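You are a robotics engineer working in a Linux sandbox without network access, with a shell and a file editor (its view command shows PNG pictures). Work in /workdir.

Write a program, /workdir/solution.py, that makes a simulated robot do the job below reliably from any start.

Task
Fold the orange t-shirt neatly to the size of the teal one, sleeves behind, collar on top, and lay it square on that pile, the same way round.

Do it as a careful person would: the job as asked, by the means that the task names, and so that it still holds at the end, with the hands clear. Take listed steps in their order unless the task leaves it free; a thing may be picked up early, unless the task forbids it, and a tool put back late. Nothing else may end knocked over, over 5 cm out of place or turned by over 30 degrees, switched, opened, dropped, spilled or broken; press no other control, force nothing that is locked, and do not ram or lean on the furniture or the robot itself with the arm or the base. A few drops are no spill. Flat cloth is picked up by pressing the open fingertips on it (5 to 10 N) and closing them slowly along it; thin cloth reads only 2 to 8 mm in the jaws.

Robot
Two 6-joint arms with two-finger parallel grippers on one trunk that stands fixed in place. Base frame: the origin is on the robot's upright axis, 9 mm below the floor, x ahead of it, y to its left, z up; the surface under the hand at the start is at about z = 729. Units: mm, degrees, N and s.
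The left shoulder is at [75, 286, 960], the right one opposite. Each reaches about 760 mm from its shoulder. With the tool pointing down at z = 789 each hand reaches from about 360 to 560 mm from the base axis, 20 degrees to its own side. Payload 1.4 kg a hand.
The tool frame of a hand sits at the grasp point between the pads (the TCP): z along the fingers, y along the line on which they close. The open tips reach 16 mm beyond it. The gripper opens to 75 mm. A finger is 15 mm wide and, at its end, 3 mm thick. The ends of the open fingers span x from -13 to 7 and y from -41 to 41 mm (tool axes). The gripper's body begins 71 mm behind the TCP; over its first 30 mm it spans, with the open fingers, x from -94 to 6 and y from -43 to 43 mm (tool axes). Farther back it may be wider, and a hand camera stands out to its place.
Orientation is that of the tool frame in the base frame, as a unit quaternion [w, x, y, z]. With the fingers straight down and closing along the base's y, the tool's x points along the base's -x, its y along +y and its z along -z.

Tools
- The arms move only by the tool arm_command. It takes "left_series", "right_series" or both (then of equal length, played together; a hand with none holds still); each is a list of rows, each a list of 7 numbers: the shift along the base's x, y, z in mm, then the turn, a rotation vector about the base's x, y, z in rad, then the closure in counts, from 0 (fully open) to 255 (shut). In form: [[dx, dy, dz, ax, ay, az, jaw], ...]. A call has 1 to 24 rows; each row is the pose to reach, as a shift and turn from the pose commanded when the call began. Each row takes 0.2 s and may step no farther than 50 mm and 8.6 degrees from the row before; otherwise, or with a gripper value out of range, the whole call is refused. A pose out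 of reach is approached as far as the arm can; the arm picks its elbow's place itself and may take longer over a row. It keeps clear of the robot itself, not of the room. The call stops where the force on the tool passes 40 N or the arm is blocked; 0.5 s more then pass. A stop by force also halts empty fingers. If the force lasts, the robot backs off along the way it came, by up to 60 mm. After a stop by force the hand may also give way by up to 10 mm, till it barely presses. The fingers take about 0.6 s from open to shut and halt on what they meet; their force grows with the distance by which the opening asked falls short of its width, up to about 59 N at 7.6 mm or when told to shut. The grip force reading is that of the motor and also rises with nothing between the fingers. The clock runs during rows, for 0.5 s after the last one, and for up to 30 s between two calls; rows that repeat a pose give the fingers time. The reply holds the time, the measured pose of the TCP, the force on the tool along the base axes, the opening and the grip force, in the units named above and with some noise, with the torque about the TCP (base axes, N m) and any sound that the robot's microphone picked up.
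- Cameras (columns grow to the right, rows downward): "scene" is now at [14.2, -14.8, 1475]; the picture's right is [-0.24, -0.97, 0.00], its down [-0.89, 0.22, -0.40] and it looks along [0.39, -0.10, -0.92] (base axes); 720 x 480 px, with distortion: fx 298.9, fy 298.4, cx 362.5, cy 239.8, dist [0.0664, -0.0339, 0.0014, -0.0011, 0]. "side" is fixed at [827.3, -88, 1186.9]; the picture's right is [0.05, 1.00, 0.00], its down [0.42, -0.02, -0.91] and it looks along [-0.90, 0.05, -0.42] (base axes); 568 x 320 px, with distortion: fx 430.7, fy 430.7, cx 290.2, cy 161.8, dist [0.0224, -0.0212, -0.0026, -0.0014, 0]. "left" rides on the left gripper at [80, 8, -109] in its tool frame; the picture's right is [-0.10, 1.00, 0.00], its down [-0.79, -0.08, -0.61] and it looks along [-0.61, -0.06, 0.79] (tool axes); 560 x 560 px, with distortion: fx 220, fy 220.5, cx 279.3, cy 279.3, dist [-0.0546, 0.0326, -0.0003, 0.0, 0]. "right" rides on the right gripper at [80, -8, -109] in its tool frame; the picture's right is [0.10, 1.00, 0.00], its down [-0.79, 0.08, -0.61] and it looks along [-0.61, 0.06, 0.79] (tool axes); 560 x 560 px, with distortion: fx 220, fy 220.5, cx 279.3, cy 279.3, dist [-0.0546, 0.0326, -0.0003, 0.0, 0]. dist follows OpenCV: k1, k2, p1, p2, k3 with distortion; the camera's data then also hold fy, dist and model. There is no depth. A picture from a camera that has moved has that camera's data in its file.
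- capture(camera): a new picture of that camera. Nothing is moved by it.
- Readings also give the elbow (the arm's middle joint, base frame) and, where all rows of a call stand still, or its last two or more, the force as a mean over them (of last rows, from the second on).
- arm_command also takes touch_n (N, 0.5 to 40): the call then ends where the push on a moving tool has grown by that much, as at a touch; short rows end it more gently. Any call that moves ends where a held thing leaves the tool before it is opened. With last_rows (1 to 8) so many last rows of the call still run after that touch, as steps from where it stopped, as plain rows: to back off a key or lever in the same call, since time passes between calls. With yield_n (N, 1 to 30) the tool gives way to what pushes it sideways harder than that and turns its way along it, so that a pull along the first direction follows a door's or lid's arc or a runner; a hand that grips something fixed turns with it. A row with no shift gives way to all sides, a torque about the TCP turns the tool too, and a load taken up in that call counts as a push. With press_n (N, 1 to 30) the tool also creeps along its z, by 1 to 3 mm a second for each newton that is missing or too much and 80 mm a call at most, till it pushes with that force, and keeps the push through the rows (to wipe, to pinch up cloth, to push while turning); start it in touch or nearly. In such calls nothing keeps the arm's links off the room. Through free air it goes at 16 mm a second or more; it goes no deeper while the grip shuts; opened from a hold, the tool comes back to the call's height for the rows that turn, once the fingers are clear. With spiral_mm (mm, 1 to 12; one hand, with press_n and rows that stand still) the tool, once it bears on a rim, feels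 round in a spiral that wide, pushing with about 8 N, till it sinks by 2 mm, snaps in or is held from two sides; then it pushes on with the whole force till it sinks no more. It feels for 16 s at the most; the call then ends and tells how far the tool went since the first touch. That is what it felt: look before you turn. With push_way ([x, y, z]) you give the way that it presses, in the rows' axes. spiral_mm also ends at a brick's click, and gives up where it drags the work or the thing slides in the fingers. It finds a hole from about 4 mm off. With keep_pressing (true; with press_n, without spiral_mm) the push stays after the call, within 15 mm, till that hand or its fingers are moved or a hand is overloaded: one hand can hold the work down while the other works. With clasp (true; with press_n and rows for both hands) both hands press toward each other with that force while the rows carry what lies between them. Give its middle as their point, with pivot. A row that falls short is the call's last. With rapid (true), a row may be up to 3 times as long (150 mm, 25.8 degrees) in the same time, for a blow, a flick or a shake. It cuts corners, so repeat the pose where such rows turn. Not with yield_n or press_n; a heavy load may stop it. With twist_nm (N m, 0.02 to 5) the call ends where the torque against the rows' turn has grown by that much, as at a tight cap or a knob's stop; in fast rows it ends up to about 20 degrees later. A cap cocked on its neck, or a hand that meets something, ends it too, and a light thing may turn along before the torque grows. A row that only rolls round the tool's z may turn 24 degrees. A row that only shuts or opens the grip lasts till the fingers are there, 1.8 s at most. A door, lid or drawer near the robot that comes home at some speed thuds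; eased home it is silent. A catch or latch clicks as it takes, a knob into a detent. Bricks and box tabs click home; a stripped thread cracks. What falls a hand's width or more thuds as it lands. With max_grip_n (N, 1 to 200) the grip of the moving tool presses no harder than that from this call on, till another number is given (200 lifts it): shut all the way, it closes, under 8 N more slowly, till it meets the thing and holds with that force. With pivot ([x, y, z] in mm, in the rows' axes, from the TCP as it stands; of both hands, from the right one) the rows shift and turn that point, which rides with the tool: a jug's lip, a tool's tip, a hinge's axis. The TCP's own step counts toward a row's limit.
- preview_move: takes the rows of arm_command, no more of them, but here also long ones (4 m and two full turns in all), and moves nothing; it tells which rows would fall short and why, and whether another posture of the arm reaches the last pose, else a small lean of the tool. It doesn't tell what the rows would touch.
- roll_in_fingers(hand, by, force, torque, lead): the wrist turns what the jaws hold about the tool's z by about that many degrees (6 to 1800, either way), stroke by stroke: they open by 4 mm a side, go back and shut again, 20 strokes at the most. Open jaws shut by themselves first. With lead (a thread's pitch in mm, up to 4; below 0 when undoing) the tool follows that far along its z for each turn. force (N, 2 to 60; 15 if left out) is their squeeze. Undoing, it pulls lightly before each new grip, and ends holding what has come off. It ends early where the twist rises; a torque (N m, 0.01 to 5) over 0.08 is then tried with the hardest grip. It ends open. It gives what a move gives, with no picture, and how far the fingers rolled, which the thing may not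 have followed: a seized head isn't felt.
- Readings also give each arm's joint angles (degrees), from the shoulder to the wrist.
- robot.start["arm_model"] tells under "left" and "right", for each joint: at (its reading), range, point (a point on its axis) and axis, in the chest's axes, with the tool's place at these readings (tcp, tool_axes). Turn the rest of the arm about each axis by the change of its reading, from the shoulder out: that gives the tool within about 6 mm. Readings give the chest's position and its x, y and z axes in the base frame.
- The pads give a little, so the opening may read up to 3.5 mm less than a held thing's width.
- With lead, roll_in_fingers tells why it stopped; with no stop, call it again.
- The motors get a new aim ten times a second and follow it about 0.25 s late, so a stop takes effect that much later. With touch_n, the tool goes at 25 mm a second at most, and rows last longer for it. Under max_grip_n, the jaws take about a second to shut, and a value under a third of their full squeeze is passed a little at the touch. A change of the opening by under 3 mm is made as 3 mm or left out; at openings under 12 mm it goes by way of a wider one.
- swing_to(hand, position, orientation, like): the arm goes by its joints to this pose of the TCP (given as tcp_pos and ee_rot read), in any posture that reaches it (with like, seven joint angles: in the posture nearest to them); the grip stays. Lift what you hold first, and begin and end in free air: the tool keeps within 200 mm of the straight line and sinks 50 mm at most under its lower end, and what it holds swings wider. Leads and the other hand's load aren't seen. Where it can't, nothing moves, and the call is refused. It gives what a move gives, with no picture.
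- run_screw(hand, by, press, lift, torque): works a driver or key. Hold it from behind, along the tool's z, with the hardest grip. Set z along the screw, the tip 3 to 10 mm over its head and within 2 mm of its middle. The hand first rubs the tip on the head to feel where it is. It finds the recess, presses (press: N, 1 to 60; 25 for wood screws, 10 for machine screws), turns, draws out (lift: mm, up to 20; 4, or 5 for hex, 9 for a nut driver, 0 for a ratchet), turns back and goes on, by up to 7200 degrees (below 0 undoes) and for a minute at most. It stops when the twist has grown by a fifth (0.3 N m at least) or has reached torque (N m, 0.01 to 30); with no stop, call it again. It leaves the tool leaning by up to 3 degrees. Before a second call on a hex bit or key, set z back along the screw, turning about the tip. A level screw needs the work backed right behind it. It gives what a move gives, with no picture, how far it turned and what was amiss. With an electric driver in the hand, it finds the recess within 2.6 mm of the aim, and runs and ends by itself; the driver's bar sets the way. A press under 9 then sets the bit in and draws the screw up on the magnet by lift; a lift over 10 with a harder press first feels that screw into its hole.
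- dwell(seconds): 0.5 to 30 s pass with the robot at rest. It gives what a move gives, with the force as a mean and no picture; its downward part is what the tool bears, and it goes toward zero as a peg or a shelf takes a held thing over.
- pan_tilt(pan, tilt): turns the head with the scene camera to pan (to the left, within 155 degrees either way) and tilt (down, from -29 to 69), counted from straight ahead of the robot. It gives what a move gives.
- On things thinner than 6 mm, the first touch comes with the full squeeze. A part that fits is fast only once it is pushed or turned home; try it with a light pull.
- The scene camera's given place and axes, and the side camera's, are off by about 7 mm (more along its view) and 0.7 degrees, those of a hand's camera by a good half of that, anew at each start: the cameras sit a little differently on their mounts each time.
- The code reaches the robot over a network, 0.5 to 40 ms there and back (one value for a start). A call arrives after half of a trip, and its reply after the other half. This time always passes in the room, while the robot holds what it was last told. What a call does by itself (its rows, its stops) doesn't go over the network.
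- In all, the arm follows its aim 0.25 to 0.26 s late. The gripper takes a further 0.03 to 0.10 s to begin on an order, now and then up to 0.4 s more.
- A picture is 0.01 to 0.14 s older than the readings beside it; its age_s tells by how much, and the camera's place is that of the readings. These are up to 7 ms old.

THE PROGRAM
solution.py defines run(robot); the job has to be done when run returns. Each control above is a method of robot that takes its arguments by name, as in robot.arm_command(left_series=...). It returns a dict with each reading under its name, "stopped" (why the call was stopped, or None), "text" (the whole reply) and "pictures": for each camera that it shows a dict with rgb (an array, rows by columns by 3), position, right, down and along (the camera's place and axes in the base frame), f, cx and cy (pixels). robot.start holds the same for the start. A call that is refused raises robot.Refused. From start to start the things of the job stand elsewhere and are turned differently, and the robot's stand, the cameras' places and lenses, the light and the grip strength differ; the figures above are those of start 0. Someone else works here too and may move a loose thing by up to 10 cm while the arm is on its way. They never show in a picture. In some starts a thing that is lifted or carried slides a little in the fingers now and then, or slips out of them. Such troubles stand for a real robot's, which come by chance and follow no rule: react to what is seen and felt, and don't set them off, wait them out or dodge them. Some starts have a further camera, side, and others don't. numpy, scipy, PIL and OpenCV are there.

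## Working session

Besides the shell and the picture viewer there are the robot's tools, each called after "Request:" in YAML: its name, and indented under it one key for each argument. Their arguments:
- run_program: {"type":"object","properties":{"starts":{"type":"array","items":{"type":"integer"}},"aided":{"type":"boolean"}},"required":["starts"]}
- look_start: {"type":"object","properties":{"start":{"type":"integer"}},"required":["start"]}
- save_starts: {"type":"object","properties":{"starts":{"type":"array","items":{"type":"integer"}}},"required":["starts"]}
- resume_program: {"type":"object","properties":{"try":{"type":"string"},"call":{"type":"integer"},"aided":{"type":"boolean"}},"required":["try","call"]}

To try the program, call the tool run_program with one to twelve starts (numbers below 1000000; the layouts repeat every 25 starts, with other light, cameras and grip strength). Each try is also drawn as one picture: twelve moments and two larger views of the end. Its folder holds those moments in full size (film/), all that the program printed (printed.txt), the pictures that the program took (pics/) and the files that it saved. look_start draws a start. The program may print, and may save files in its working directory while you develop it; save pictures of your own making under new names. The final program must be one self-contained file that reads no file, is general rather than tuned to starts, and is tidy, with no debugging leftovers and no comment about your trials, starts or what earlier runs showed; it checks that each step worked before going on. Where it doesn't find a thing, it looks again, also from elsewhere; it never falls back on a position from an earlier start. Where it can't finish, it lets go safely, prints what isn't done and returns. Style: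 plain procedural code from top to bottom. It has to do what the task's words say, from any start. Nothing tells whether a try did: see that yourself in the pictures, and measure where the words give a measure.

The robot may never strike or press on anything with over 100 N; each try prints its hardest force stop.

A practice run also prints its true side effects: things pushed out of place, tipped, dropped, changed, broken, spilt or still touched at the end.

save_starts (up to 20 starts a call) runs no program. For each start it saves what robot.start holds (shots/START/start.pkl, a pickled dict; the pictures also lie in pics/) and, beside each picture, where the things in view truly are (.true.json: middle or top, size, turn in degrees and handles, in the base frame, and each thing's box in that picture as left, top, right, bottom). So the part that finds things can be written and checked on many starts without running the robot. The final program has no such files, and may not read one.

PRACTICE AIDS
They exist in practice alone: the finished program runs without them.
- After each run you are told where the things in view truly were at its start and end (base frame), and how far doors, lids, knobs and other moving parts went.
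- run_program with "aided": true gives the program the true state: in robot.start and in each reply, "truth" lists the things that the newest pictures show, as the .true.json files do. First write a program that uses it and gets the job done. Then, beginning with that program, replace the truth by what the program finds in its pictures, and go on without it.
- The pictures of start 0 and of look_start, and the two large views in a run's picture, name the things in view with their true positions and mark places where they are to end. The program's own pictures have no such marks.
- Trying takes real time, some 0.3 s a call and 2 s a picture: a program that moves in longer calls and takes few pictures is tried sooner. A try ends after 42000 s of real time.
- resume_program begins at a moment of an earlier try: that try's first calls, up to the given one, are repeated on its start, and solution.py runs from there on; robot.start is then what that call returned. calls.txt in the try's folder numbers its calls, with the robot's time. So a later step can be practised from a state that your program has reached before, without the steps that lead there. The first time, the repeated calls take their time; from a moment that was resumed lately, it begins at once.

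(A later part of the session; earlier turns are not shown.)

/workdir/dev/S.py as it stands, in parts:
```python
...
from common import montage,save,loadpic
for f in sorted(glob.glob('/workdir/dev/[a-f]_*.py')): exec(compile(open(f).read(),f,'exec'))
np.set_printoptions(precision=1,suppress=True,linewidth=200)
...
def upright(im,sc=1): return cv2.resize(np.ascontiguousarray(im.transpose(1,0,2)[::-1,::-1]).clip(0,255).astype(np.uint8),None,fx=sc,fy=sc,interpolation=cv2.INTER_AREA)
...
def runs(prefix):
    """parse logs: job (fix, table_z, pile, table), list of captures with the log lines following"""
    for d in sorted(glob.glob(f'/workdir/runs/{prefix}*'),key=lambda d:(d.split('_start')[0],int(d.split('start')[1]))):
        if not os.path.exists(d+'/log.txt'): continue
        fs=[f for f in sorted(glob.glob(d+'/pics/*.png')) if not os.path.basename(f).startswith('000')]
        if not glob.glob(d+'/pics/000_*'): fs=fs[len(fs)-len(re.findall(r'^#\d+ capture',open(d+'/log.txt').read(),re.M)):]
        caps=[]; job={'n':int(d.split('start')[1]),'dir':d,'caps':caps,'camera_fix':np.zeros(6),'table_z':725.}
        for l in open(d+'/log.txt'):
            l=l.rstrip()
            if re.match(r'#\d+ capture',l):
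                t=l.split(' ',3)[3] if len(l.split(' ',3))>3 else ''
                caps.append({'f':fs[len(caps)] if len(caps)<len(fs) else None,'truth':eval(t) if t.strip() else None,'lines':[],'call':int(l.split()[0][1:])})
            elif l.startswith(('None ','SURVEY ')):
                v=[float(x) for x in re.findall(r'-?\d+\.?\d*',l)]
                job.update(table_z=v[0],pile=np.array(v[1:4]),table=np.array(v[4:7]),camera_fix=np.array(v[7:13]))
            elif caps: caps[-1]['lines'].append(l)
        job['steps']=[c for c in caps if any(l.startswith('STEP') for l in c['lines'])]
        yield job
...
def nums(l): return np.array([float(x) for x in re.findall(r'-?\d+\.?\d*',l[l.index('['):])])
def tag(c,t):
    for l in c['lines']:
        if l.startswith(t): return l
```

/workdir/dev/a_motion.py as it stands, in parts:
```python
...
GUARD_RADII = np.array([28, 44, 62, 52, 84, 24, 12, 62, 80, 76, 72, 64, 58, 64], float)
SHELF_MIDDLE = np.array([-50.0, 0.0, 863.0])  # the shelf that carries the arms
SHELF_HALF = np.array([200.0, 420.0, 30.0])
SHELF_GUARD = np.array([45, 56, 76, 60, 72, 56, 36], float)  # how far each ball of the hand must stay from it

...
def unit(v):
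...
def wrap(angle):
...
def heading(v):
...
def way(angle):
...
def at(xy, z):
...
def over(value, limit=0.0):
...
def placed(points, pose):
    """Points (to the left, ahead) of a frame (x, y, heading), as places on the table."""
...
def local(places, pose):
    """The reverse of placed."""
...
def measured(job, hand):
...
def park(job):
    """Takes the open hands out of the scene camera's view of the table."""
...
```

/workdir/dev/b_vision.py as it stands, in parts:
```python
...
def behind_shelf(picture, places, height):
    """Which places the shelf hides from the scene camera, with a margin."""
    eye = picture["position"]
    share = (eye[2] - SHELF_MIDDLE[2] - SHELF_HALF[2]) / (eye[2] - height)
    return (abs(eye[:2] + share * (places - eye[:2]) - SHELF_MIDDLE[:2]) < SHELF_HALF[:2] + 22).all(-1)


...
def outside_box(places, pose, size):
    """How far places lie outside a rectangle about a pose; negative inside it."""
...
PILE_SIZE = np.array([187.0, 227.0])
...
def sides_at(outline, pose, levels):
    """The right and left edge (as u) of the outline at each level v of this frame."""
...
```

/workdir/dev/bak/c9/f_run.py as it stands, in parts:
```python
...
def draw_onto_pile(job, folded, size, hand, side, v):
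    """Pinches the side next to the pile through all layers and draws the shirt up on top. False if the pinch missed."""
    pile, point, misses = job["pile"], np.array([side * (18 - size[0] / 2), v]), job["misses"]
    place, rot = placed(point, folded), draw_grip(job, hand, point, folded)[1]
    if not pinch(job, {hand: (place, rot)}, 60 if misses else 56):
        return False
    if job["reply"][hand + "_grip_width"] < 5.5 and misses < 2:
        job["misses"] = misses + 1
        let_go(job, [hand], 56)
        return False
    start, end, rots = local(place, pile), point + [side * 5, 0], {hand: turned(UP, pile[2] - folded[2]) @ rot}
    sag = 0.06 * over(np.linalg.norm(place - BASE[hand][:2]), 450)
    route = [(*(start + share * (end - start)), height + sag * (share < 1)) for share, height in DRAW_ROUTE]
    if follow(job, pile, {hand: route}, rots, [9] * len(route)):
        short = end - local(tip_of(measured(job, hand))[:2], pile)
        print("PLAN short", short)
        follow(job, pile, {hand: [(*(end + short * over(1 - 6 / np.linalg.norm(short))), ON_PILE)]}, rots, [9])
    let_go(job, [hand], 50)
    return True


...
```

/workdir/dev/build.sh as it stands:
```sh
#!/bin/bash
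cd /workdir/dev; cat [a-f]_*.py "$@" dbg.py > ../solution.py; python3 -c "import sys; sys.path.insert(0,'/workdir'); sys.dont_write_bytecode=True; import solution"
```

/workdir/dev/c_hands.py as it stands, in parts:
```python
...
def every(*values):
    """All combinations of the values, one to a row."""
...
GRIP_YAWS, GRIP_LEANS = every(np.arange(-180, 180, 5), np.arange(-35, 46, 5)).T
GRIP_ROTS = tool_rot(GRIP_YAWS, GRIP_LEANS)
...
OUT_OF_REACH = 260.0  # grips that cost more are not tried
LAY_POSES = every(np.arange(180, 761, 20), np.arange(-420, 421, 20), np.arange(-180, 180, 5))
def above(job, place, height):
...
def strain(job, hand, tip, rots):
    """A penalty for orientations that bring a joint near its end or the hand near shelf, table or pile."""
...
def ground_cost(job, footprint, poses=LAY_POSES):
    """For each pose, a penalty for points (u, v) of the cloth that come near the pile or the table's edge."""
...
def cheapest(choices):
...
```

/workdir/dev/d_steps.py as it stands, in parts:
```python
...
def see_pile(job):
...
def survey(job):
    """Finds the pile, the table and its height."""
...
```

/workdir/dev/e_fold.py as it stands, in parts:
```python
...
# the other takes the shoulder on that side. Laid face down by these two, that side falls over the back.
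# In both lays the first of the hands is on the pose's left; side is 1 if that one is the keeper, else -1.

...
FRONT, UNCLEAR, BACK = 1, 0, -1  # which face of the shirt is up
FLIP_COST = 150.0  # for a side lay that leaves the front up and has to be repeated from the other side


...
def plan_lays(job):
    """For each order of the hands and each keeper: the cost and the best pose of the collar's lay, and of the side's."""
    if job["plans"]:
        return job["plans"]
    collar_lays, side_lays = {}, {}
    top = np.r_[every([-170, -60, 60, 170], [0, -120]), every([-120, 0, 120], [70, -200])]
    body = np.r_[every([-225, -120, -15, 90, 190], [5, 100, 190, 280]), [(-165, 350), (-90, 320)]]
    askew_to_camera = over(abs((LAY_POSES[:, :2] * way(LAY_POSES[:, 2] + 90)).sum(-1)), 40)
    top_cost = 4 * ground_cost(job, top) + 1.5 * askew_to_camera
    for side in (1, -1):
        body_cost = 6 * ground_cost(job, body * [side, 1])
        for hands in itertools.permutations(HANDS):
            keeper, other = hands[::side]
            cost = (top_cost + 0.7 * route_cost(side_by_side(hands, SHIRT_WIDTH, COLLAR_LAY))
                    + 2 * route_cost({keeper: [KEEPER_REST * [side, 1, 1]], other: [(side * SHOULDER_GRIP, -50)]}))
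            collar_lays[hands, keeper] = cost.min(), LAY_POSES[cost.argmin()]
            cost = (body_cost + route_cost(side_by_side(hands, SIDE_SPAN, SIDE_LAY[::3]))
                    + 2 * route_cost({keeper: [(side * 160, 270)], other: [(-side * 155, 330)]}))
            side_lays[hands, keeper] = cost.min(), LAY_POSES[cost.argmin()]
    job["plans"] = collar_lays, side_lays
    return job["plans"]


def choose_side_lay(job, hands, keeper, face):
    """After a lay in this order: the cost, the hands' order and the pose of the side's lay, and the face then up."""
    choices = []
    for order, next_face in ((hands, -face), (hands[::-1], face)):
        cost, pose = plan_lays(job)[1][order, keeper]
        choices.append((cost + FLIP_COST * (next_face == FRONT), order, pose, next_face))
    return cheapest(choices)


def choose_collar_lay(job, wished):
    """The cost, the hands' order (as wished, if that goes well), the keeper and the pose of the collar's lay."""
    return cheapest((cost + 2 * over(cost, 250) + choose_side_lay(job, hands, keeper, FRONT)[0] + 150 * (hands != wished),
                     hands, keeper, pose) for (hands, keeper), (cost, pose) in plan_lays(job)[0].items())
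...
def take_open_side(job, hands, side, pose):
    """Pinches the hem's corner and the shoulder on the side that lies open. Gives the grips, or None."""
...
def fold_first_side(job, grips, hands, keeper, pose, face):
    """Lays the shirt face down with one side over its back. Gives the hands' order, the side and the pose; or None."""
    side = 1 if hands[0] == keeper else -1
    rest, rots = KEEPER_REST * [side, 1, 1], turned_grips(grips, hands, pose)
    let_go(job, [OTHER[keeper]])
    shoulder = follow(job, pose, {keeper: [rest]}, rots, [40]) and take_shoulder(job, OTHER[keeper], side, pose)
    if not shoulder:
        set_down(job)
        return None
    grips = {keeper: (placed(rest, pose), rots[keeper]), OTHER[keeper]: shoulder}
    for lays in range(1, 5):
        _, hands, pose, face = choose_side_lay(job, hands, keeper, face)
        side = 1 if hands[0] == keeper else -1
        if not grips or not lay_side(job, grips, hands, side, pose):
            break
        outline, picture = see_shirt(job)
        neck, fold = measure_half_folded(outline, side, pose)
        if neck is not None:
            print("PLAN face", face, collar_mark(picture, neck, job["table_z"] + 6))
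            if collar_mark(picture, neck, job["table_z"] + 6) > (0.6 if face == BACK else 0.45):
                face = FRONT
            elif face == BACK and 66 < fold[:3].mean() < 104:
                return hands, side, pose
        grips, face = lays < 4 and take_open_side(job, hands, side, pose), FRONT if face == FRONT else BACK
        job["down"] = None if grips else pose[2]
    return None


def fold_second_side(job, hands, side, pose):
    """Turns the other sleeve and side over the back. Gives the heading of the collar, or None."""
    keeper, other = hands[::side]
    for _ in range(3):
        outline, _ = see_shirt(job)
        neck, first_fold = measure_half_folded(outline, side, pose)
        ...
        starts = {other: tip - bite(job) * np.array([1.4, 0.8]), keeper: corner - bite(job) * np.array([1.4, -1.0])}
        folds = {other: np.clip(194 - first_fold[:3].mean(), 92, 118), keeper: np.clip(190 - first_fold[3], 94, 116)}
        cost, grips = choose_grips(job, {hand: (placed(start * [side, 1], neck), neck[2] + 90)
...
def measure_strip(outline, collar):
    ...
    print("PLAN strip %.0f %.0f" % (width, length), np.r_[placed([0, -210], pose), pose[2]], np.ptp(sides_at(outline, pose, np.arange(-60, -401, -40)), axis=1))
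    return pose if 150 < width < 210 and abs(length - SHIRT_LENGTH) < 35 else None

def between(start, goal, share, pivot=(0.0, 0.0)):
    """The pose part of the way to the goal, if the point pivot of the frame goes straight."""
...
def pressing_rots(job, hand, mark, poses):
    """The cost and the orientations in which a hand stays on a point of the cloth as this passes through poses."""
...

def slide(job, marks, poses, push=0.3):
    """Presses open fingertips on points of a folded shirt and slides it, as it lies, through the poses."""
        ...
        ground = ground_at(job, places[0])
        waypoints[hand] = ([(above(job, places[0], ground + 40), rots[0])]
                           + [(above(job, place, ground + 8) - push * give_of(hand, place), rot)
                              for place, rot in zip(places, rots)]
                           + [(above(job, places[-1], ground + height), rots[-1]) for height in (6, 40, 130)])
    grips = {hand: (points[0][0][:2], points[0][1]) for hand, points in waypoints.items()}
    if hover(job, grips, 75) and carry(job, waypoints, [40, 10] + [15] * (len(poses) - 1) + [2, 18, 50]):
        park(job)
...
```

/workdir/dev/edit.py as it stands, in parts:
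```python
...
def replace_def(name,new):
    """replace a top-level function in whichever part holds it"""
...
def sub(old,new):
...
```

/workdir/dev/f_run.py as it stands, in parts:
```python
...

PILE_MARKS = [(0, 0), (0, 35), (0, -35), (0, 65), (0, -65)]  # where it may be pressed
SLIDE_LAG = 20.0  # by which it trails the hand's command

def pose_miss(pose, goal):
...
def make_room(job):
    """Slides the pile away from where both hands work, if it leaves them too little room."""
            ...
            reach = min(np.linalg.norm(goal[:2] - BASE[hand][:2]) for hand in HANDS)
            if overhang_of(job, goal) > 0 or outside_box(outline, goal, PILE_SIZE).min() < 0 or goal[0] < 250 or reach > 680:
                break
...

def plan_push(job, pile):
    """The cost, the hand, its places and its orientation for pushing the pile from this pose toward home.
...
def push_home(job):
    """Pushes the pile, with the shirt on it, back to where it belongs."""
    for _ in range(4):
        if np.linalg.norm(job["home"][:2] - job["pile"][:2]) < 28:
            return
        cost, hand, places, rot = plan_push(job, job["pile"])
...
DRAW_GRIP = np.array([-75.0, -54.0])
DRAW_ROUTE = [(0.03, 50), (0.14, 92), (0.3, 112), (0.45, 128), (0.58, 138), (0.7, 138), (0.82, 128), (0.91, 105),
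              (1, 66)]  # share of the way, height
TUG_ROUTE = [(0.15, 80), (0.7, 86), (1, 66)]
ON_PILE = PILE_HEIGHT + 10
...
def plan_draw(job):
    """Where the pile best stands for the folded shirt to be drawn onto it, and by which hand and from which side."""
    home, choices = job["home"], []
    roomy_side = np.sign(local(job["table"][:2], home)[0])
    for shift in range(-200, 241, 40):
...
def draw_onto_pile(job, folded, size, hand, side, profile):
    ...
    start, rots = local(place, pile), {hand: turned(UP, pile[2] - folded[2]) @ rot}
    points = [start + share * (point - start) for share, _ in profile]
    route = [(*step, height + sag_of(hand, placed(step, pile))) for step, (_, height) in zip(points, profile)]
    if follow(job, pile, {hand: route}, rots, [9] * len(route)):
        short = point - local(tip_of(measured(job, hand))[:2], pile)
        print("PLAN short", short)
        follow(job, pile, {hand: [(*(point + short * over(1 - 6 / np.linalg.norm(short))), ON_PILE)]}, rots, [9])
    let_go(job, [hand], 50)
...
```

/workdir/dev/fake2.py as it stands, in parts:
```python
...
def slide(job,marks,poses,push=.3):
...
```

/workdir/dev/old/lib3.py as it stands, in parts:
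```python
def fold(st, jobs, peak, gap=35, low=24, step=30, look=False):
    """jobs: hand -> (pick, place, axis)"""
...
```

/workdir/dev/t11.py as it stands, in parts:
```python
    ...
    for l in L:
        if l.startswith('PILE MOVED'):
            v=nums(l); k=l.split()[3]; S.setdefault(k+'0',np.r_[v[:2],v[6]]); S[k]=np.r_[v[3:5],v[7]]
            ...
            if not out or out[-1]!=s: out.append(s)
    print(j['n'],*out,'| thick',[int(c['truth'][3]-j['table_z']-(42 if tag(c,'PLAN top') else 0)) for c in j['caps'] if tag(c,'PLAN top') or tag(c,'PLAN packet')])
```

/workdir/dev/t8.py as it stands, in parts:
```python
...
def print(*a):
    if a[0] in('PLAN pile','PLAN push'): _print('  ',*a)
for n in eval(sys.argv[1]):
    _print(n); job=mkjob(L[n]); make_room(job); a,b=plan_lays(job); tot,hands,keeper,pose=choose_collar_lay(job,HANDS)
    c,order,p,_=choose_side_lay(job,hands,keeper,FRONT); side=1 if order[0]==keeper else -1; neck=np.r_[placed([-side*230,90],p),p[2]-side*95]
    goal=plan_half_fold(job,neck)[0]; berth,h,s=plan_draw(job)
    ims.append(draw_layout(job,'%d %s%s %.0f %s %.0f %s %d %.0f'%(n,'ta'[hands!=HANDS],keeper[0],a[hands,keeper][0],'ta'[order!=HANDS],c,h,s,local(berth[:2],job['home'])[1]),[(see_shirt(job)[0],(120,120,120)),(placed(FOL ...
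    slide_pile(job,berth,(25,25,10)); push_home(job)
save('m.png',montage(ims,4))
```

View /workdir/tmp/m.png

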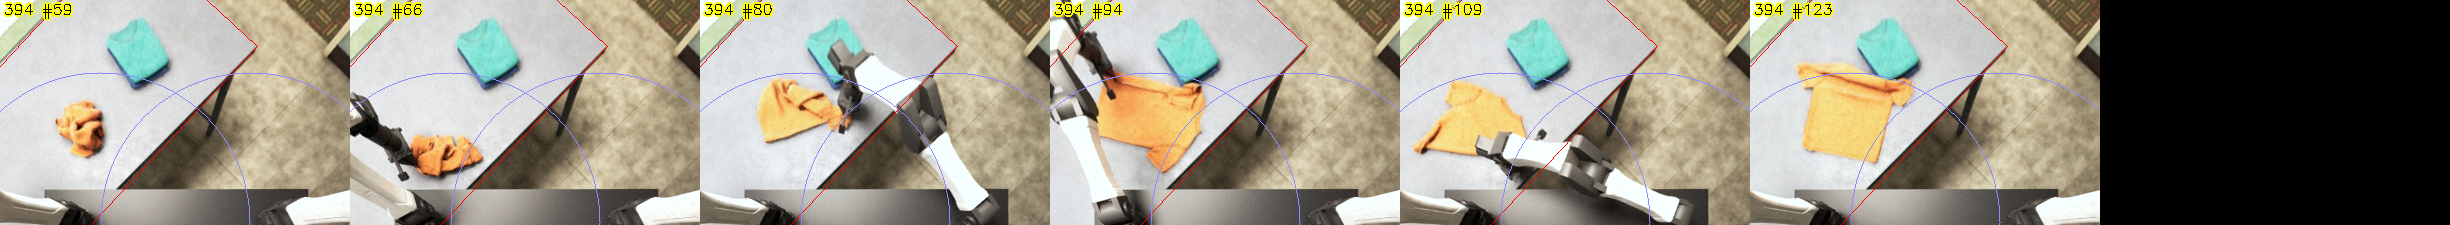

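```bash
cd /workdir/dev && mkdir -p bak/r64 && cp [a-f]_*.py bak/r64/ && cat > /tmp/e5.py <<'EOF'
import sys; sys.path.insert(0,'/workdir/dev')
from edit import *
sub('np.array([-50.0, 0.0, 863.0])','np.array([0.0, 0.0, 828.0])')
sub('np.array([200.0, 420.0, 30.0])','np.array([161.0, 431.0, 32.0])')
sub('[45, 56, 76, 60, 72, 56, 36]','[40, 54, 76, 62, 76, 48, 30]')
sub('SHELF_HALF[:2] + 22','SHELF_HALF[:2] + 14')
# side lays
sub('''FLIP_COST = 150.0  # for a side lay that leaves the front up and has to be repeated from the other side
''','')
sub('''# In both lays the first''','''# A lay with the hands in the same order as before turns the shirt over; so it is laid until that brings the back up.
# In both lays the first''')
replace_def('choose_side_lay','''
def choose_side_lay(job, hands, keeper, face):
    """After this lay of the collar: the cost, the hands' order and the pose of the side's lay, and the face then up.

    The cloth lies smoothest after a second lay, with fresh grips, away from the robot.
    """
    choices = []
    for order, next_face, penalty in ((hands, -face, 130), (hands[::-1], face, 80)):
        cost, pose = plan_lays(job)[1][order, keeper]
        choices.append((cost + penalty * (next_face == BACK) + 60 * (order == HANDS), order, pose, next_face))
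    return cheapest(choices)
''')
sub('''    for lays in range(1, 5):
        _, hands, pose, face = choose_side_lay(job, hands, keeper, face)
        side = 1 if hands[0] == keeper else -1
''','''    _, order, pose, face = choose_side_lay(job, hands, keeper, face)
    hands, side, flap_on_top = order, 1 if order[0] == keeper else -1, order == hands
    for lays in range(1, 6):
''')
sub('''            elif face == BACK and 66 < fold[:3].mean() < 104:''','''            elif face == BACK and flap_on_top and (76 if lays < 3 else 68) < fold[:3].mean() < 106:''')
sub('''        grips, face = lays < 4 and take_open_side(job, hands, side, pose), FRONT if face == FRONT else BACK
''','''        face, flap_on_top = BACK if face == FRONT else FRONT, True
        grips = lays < 5 and take_open_side(job, hands, side, pose)
''')
sub('''        body_cost = 6 * ground_cost(job, body * [side, 1])
''','''        body_cost = 6 * ground_cost(job, body * [side, 1]) + 2 * over(
            50, outside_box(placed((-side * 150, 410), LAY_POSES), job["pile"], PILE_SIZE))
''')
sub('np.clip(194 - first_fold[:3].mean(), 92, 118), keeper: np.clip(190 - first_fold[3], 94, 116)','np.clip(192 - first_fold[:3].mean(), 92, 114), keeper: np.clip(186 - first_fold[3], 94, 112)')
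sub('''    return pose if 150 < width < 210 and''','''    waist = np.ptp(sides_at(outline, pose, [-140, -200, -260]), axis=1).mean()
    return pose if waist > 148 and width < 210 and''')
# draw
sub('(0.45, 128), (0.58, 138), (0.7, 138), (0.82, 128), (0.91, 105)','(0.45, 124), (0.58, 130), (0.7, 130), (0.82, 120), (0.91, 100)')
sub('''    points = [start + share * (point - start) for share, _ in profile]
''','''    end = point + STRETCH * [side, 1] * (profile is DRAW_ROUTE)
    points = [start + share * (end - start) for share, _ in profile]
''')
sub('short = point - local(','short = end - local(')
sub('(*(point + short * over','(*(end + short * over')
sub('''TUG_ROUTE =''','''STRETCH = np.array([9.0, 6.0])  # how far the cloth spreads out beyond the pinch once it is let go
TUG_ROUTE =''')
# pile
sub('def slide(job, marks, poses, push=0.3):','def slide(job, marks, poses, height=8, push=0.3):')
sub('ground + 8) - push * give_of','ground + height) - push * give_of')
sub('''[(above(job, places[0], ground + 40), rots[0])]''','''[(above(job, places[0], ground + height + 32), rots[0])]''')
sub('''ground + height), rots[-1]) for height in (6, 40, 130)]''','''ground + rise), rots[-1]) for rise in (6, 40, 130)]''')
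sub('[2, 18, 50]','[1 + 3 * push, 18, 50]')
replace_def('slide_pile','''
def plan_pile_slide(job, goal):
    """The cost of sliding the uncovered pile to a pose, the hand and the point that it presses, and the poses on the way."""
    pile, shift = job["pile"], goal[:2] - job["pile"][:2]
    beyond = goal + at(unit(shift) * min(SLIDE_LAG, np.linalg.norm(shift)), 0)
    poses = np.array([between(pile, beyond, share) for share in np.linspace(0, 1, 7)])
    leading = 30 * unit(local(goal[:2], pile))
    return cheapest((pressing_rots(job, hand, mark, poses)[0] + np.linalg.norm(mark - leading), {hand: mark}, poses)
                    for hand in HANDS for mark in (leading, 2 * leading, (0, 70), (0, -70)))


def slide_pile(job, goal, tolerance):
    for _ in range(3):
        cost, marks, poses = plan_pile_slide(job, goal)
        if np.all(abs(pose_miss(job["pile"], goal)) < tolerance) or cost > 2 * OUT_OF_REACH:
            return
        print("PLAN pile", job["pile"], goal, int(cost), marks)
        slide(job, marks, poses, -3, 1.5)
        job["pile"], job["plans"] = goal, None
        job["pile"] = see_pile(job)[0]
''')
sub('''PILE_MARKS = [(0, 0), (0, 35), (0, -35), (0, 65), (0, -65)]  # where it may be pressed
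SLIDE_LAG = 20.0''','SLIDE_LAG = 15.0')
sub('or reach > 680:','or reach > 640:')
replace_def('plan_push','''
def resting_pose(job):
    """Where the pile is left: at home, but a little farther out if the shirt on it would brush the shelf."""
    corners = placed(every([-1, 1], [-1, 1]) * PILE_SIZE / 2, job["home"])
    return job["home"] + [np.clip(SHELF_HALF[0] - corners[:, 0].min(), 0, 30), 0, 0]


def plan_push(job, pile):
    """The cost, the hand, its places and its orientation for pushing the pile from this pose to where it is left.

    The open fingers push one edge with their flat side, or lean until their sloping side stands upright.
    """
    goal, choices = resting_pose(job), []
    need = local(goal[:2], pile)
    run = abs(need).max()
    normal, turn = np.sign(need) * (abs(need) == run), np.clip(wrap(goal[2] - pile[2]), -0.12 * run, 0.12 * run)
    depth = abs(normal) @ PILE_SIZE / 2
    edge = np.clip(depth * (normal - need / run) + 2 * turn * normal[::-1] * [-1, 1], -45, 45) - (depth + 4) * normal
    start, end = placed(edge, pile), placed(edge, np.r_[goal[:2], pile[2] + turn])
    inward = pile[2] + heading(normal[::-1])
    off_course = abs(wrap(GRIP_YAWS - inward - turn))
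    awry = 6 * np.minimum(off_course + abs(GRIP_LEANS - 35), 180 - off_course + abs(GRIP_LEANS + 5))
    for hand, short in itertools.product(HANDS, (0, 10, 20, 30)):
        places = np.r_[[start - 30 * way(inward)], np.linspace(start, end - min(short, run / 2) * way(inward), 4)]
        cost = awry + np.max([strain(job, hand, above(job, place, 14), GRIP_ROTS) for place in places], 0) / 2
        choices.append((cost.min() + 3 * short, hand, places, GRIP_ROTS[cost.argmin()]))
    return cheapest(choices)
''')
sub('''        if np.linalg.norm(job["home"][:2] - job["pile"][:2]) < 28:
''','''        if at_home(job, 38):
''')
replace_def('at_home','''
def at_home(job, tolerance=48):
    miss = pose_miss(job["pile"], job["home"])
    return np.linalg.norm(miss[:2]) < tolerance and abs(miss[2]) < 28
''')
sub('''    home, choices = job["home"], []
    roomy''','''    home, choices = resting_pose(job), []
    roomy''')
EOF
python3 /tmp/e5.py; cat > x_p3.py <<'EOF'

def run(robot):
    job = {"robot": robot, "reply": robot.start, "adrift": set(), "camera_fix": np.zeros(6), "head": None,
           "table_z": 729.0, "pile": None, "down": None, "keepers": [], "plans": None, "misses": 0}
    job["aim"] = {hand: (*measured(job, hand), 75) for hand in HANDS}
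    park(job); survey(job); make_room(job)
    berth=plan_draw(job)[0]; slide_pile(job,berth,(20,20,10)); push_home(job); print('PLAN push end',job['pile'],pose_miss(job['pile'],job['home']))
EOF
cat > pm.py <<'EOF'
"""pm.py RUN: pile moves"""
exec(open('S.py').read())
I=lambda v:','.join('%d'%round(x) for x in v)
for j in runs(sys.argv[1]):
    L=open(j['dir']+'/log.txt').read().split('\n'); S={}; out=[]; goal=None
    for l in L:
        if l.startswith('PILE MOVED'):
            v=nums(l); k=l.split()[3]; S.setdefault(k+'0',np.r_[v[:2],v[6]+90]); S[k]=np.r_[v[3:5],v[7]+90]
        if l.startswith(('PLAN pile','PLAN push','PLAN top')):
            v=nums(l)
            if goal is not None: out.append('e'+I(pose_miss(v[:3],goal))+(' s%d'%np.linalg.norm((pose_miss(S['teal'],S['blue'])-pose_miss(S['teal0'],S['blue0']))[:2]) if len(S)==4 else ''))
            goal=v[3:6] if 'pile' in l else resting_pose({'home':j['pile']}) if 'push' in l else None
            if 'top' not in l and 'end' not in l: out.append('| %s %s c%d'%(l[5:9],I(pose_miss(goal,v[:3])),v[6]))
        if '!!' in l or 'Error' in l: out.append(l[:4]+l[l.find('!!'):][:70])
    print(j['n'],*out,'=>',*['%s %.0f/%.0f'%(k,np.linalg.norm((S[k]-S[k+'0'])[:2]),(S[k]-S[k+'0'])[2]) for k in('teal','blue') if k in S])
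EOF
python3 t8.py "[0,2,6,9,21,12,8,13,17,16,19,20]" > /dev/null; ./build.sh x_res.py x_p3.py
```

```text
(no output)
```

View /workdir/tmp/m.png

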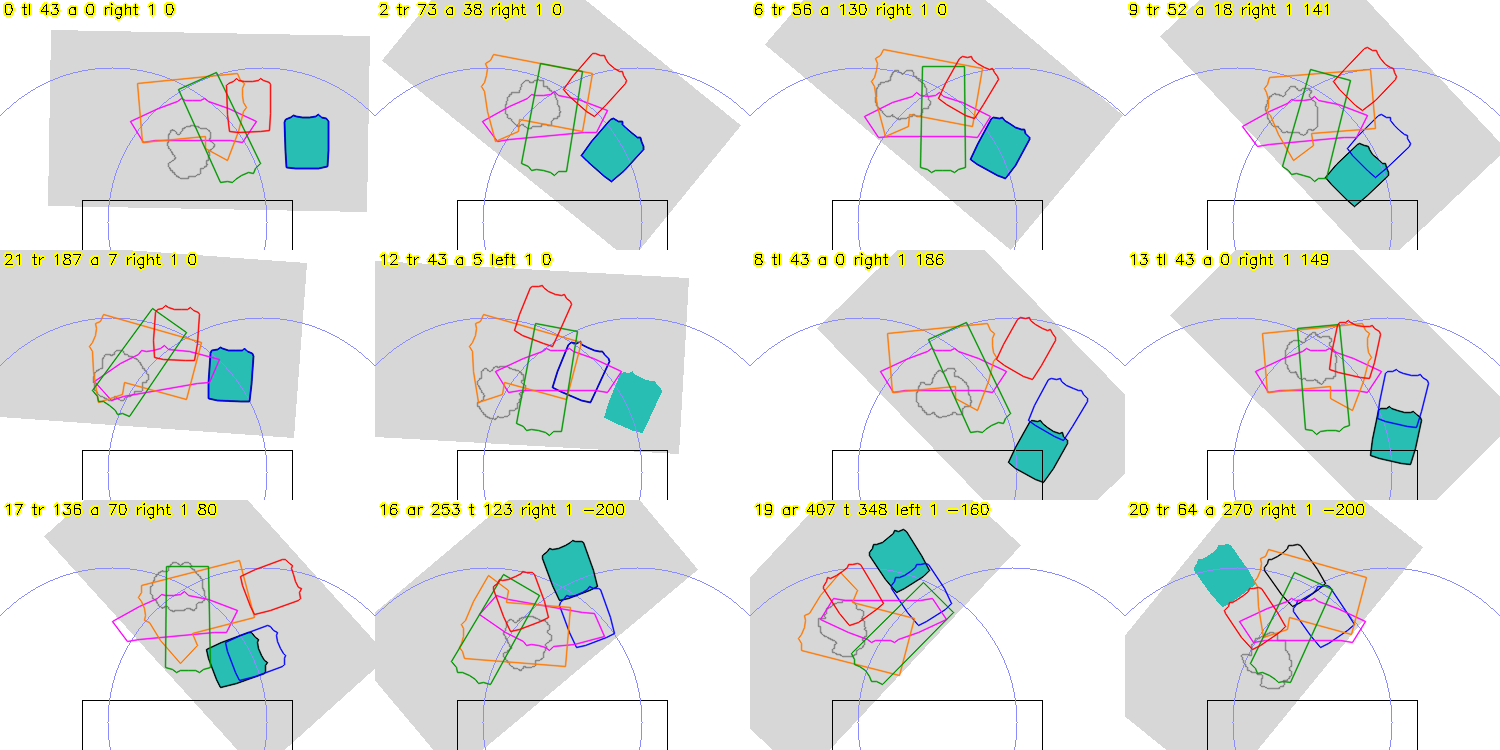

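Request:
run_program:
  starts: [376,383,384,388,391,392,394,399]
  aided: true

```text
start 376: the program ran to its end; ended at 66 s after 49 calls; force stops 0; side effects: none; picture: runs/065_start376/film.png
truly, at the start (base frame, mm): orange t-shirt middle [417.0, 59.0, 755.0], its own corners (two of the hem, then the upper outer ends) [[392.0, 86.0, 727.0], [403.0, 39.0, 727.0], [379.0, -24.0, 726.0], [488.0, 123.0, 726.0]], the middle of its top edge [470.0, 20.0, 727.0], 21% lying open; folded teal t-shirt middle [266.0, -283.0, 756.0], turned -121.0 degrees; folded blue t-shirt middle [271.0, -276.0, 735.0], turned -123.0 degrees
truly, at the end (base frame, mm): orange t-shirt middle [417.0, 59.0, 755.0], its own corners (two of the hem, then the upper outer ends) [[392.0, 86.0, 727.0], [403.0, 39.0, 727.0], [379.0, -24.0, 726.0], [488.0, 123.0, 726.0]], the middle of its top edge [470.0, 20.0, 727.0], 21% lying open; folded teal t-shirt middle [300.0, -282.0, 756.0], turned -120.0 degrees; folded blue t-shirt middle [310.0, -278.0, 735.0], turned -121.0 degrees

start 383: the program ran to its end; ended at 67 s after 47 calls; force stops 0; side effects: none; picture: runs/065_start383/film.png
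truly, at the start (base frame, mm): orange t-shirt middle [364.0, -25.0, 749.0], its own corners (two of the hem, then the upper outer ends) [[332.0, -7.0, 720.0], [356.0, -48.0, 720.0], [352.0, -115.0, 720.0], [413.0, 57.0, 720.0]], the middle of its top edge [426.0, -46.0, 720.0], 20% lying open; folded teal t-shirt middle [150.0, -403.0, 750.0], turned -121.0 degrees; folded blue t-shirt middle [155.0, -396.0, 729.0], turned -123.0 degrees
truly, at the end (base frame, mm): orange t-shirt middle [364.0, -25.0, 749.0], its own corners (two of the hem, then the upper outer ends) [[332.0, -7.0, 720.0], [356.0, -48.0, 720.0], [352.0, -115.0, 720.0], [413.0, 57.0, 720.0]], the middle of its top edge [426.0, -46.0, 720.0], 20% lying open; folded teal t-shirt middle [184.0, -408.0, 750.0], turned -119.0 degrees; folded blue t-shirt middle [193.0, -403.0, 729.0], turned -120.0 degrees

start 384: the program ran to its end; ended at 66 s after 49 calls; force stops 0; side effects: none; picture: runs/065_start384/film.png
truly, at the start (base frame, mm): orange t-shirt middle [504.0, 80.0, 749.0], its own corners (two of the hem, then the upper outer ends) [[478.0, 107.0, 721.0], [489.0, 61.0, 721.0], [466.0, -3.0, 720.0], [573.0, 145.0, 720.0]], the middle of its top edge [556.0, 42.0, 721.0], 21% lying open; folded teal t-shirt middle [261.0, -183.0, 750.0], turned -136.0 degrees; folded blue t-shirt middle [262.0, -180.0, 729.0], turned -138.0 degrees
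truly, at the end (base frame, mm): orange t-shirt middle [504.0, 80.0, 749.0], its own corners (two of the hem, then the upper outer ends) [[478.0, 107.0, 721.0], [489.0, 61.0, 721.0], [466.0, -3.0, 720.0], [573.0, 145.0, 720.0]], the middle of its top edge [556.0, 42.0, 721.0], 21% lying open; folded teal t-shirt middle [299.0, -180.0, 750.0], turned -137.0 degrees

start 388: the program ran to its end; ended at 74 s after 53 calls; force stops 0; side effects: none; picture: runs/065_start388/film.png
truly, at the start (base frame, mm): orange t-shirt middle [502.0, 3.0, 759.0], its own corners (two of the hem, then the upper outer ends) [[478.0, 32.0, 730.0], [486.0, -15.0, 730.0], [458.0, -77.0, 730.0], [576.0, 63.0, 730.0]], the middle of its top edge [552.0, -39.0, 730.0], 21% lying open; folded teal t-shirt middle [207.0, -337.0, 760.0], turned -104.0 degrees; folded blue t-shirt middle [203.0, -335.0, 738.0], turned -106.0 degrees
truly, at the end (base frame, mm): orange t-shirt middle [502.0, 3.0, 759.0], its own corners (two of the hem, then the upper outer ends) [[478.0, 32.0, 730.0], [486.0, -15.0, 730.0], [458.0, -77.0, 730.0], [576.0, 63.0, 730.0]], the middle of its top edge [552.0, -39.0, 730.0], 21% lying open; folded teal t-shirt middle [239.0, -347.0, 760.0], turned -91.0 degrees; folded blue t-shirt middle [243.0, -346.0, 738.0], turned -95.0 degrees

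start 391: the program ran to its end; ended at 74 s after 51 calls; force stops 0; side effects: none; picture: runs/065_start391/film.png
truly, at the start (base frame, mm): orange t-shirt middle [381.0, 139.0, 746.0], its own corners (two of the hem, then the upper outer ends) [[349.0, 122.0, 718.0], [396.0, 119.0, 718.0], [451.0, 79.0, 717.0], [338.0, 224.0, 717.0]], the middle of its top edge [433.0, 179.0, 718.0], 21% lying open
truly, at the end (base frame, mm): orange t-shirt middle [381.0, 139.0, 746.0], its own corners (two of the hem, then the upper outer ends) [[349.0, 122.0, 718.0], [396.0, 119.0, 718.0], [451.0, 79.0, 717.0], [338.0, 224.0, 717.0]], the middle of its top edge [433.0, 179.0, 718.0], 21% lying open

start 392: the program ran to its end; ended at 67 s after 50 calls; force stops 0; side effects: none; picture: runs/065_start392/film.png
truly, at the start (base frame, mm): orange t-shirt middle [589.0, 38.0, 755.0], its own corners (two of the hem, then the upper outer ends) [[559.0, 58.0, 726.0], [580.0, 16.0, 726.0], [571.0, -51.0, 726.0], [643.0, 117.0, 726.0]], the middle of its top edge [649.0, 13.0, 726.0], 21% lying open; folded teal t-shirt middle [313.0, -201.0, 756.0], turned -160.0 degrees; folded blue t-shirt middle [318.0, -193.0, 735.0], turned -163.0 degrees
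truly, at the end (base frame, mm): orange t-shirt middle [589.0, 38.0, 755.0], its own corners (two of the hem, then the upper outer ends) [[559.0, 58.0, 726.0], [580.0, 16.0, 726.0], [571.0, -51.0, 726.0], [643.0, 117.0, 726.0]], the middle of its top edge [649.0, 13.0, 726.0], 21% lying open; folded teal t-shirt middle [314.0, -204.0, 756.0], turned -160.0 degrees; folded blue t-shirt middle [319.0, -204.0, 735.0], turned -160.0 degrees

start 394: the program ran to its end; ended at 106 s after 57 calls; force stops 0; side effects: guest pile was pushed out of place; picture: runs/065_start394/film.png
truly, at the start (base frame, mm): orange t-shirt middle [437.0, 367.0, 744.0], its own corners (two of the hem, then the upper outer ends) [[419.0, 335.0, 715.0], [460.0, 359.0, 715.0], [527.0, 356.0, 715.0], [354.0, 415.0, 715.0]], the middle of its top edge [458.0, 429.0, 715.0], 21% lying open
truly, at the end (base frame, mm): orange t-shirt middle [437.0, 367.0, 744.0], its own corners (two of the hem, then the upper outer ends) [[419.0, 335.0, 715.0], [460.0, 359.0, 715.0], [527.0, 356.0, 715.0], [354.0, 415.0, 715.0]], the middle of its top edge [458.0, 429.0, 715.0], 21% lying open

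start 399: the program ran to its end; ended at 66 s after 49 calls; force stops 0; side effects: none; picture: runs/065_start399/film.png
truly, at the start (base frame, mm): orange t-shirt middle [428.0, -93.0, 758.0], its own corners (two of the hem, then the upper outer ends) [[402.0, -67.0, 730.0], [413.0, -113.0, 730.0], [390.0, -176.0, 729.0], [497.0, -28.0, 729.0]], the middle of its top edge [480.0, -131.0, 729.0], 21% lying open; folded teal t-shirt middle [262.0, -382.0, 759.0], turned -126.0 degrees; folded blue t-shirt middle [266.0, -377.0, 738.0], turned -129.0 degrees
truly, at the end (base frame, mm): orange t-shirt middle [428.0, -93.0, 758.0], its own corners (two of the hem, then the upper outer ends) [[402.0, -67.0, 730.0], [413.0, -113.0, 730.0], [390.0, -176.0, 729.0], [497.0, -28.0, 729.0]], the middle of its top edge [480.0, -131.0, 729.0], 21% lying open; folded teal t-shirt middle [293.0, -391.0, 759.0], turned -121.0 degrees; folded blue t-shirt middle [302.0, -388.0, 738.0], turned -122.0 degrees
```

```bash
cd /workdir/dev && python3 pm.py 065
```

```text
376 | pile 15,106,0 c0 e-1,-6,2 s1 | push 3,-74,-2 c0 e3,1,0 s6 => teal 34/1 blue 39/2
383 | pile 15,186,0 c32 e-3,-10,-2 s1 | push -3,-150,2 c5 e0,5,-1 s4 => teal 34/2 blue 39/3
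384 | pile 21,101,0 c0 e2,-5,-3 s2 | push -6,-75,3 c2 e7,3,-2 s5 => teal 38/-1 blue 41/0
388 | pile 6,149,0 c0 e0,-8,-1 s0 | push -3,-112,1 c14 e-20,10,11 s7 | push 21,-6,-11 c3 e-8,5,13 s8 => teal 34/13 blue 41/11
391 | pile 0,-160,0 c12 e-3,-2,0 s0 | push 4,162,0 c30 e0,-6,0 s13 => teal 7/1 blue 21/3
392 | pile 0,120,0 c0 e-4,-3,1 s1 | push 5,-117,-1 c1 e-2,3,-1 s8 => teal 3/0 blue 11/3
394 | pile 0,-160,0 c22 e12,4,13 s2 | pile -11,-7,-13 c21 e-9,4,7 s2 | push -9,156,-7 c39 e-1,-13,7 s49 => teal 13/6 blue 63/7
399 | pile 17,104,0 c0 e-3,-7,6 s2 | push 10,-72,-6 c1 e-7,5,6 s6 => teal 32/5 blue 38/7
```

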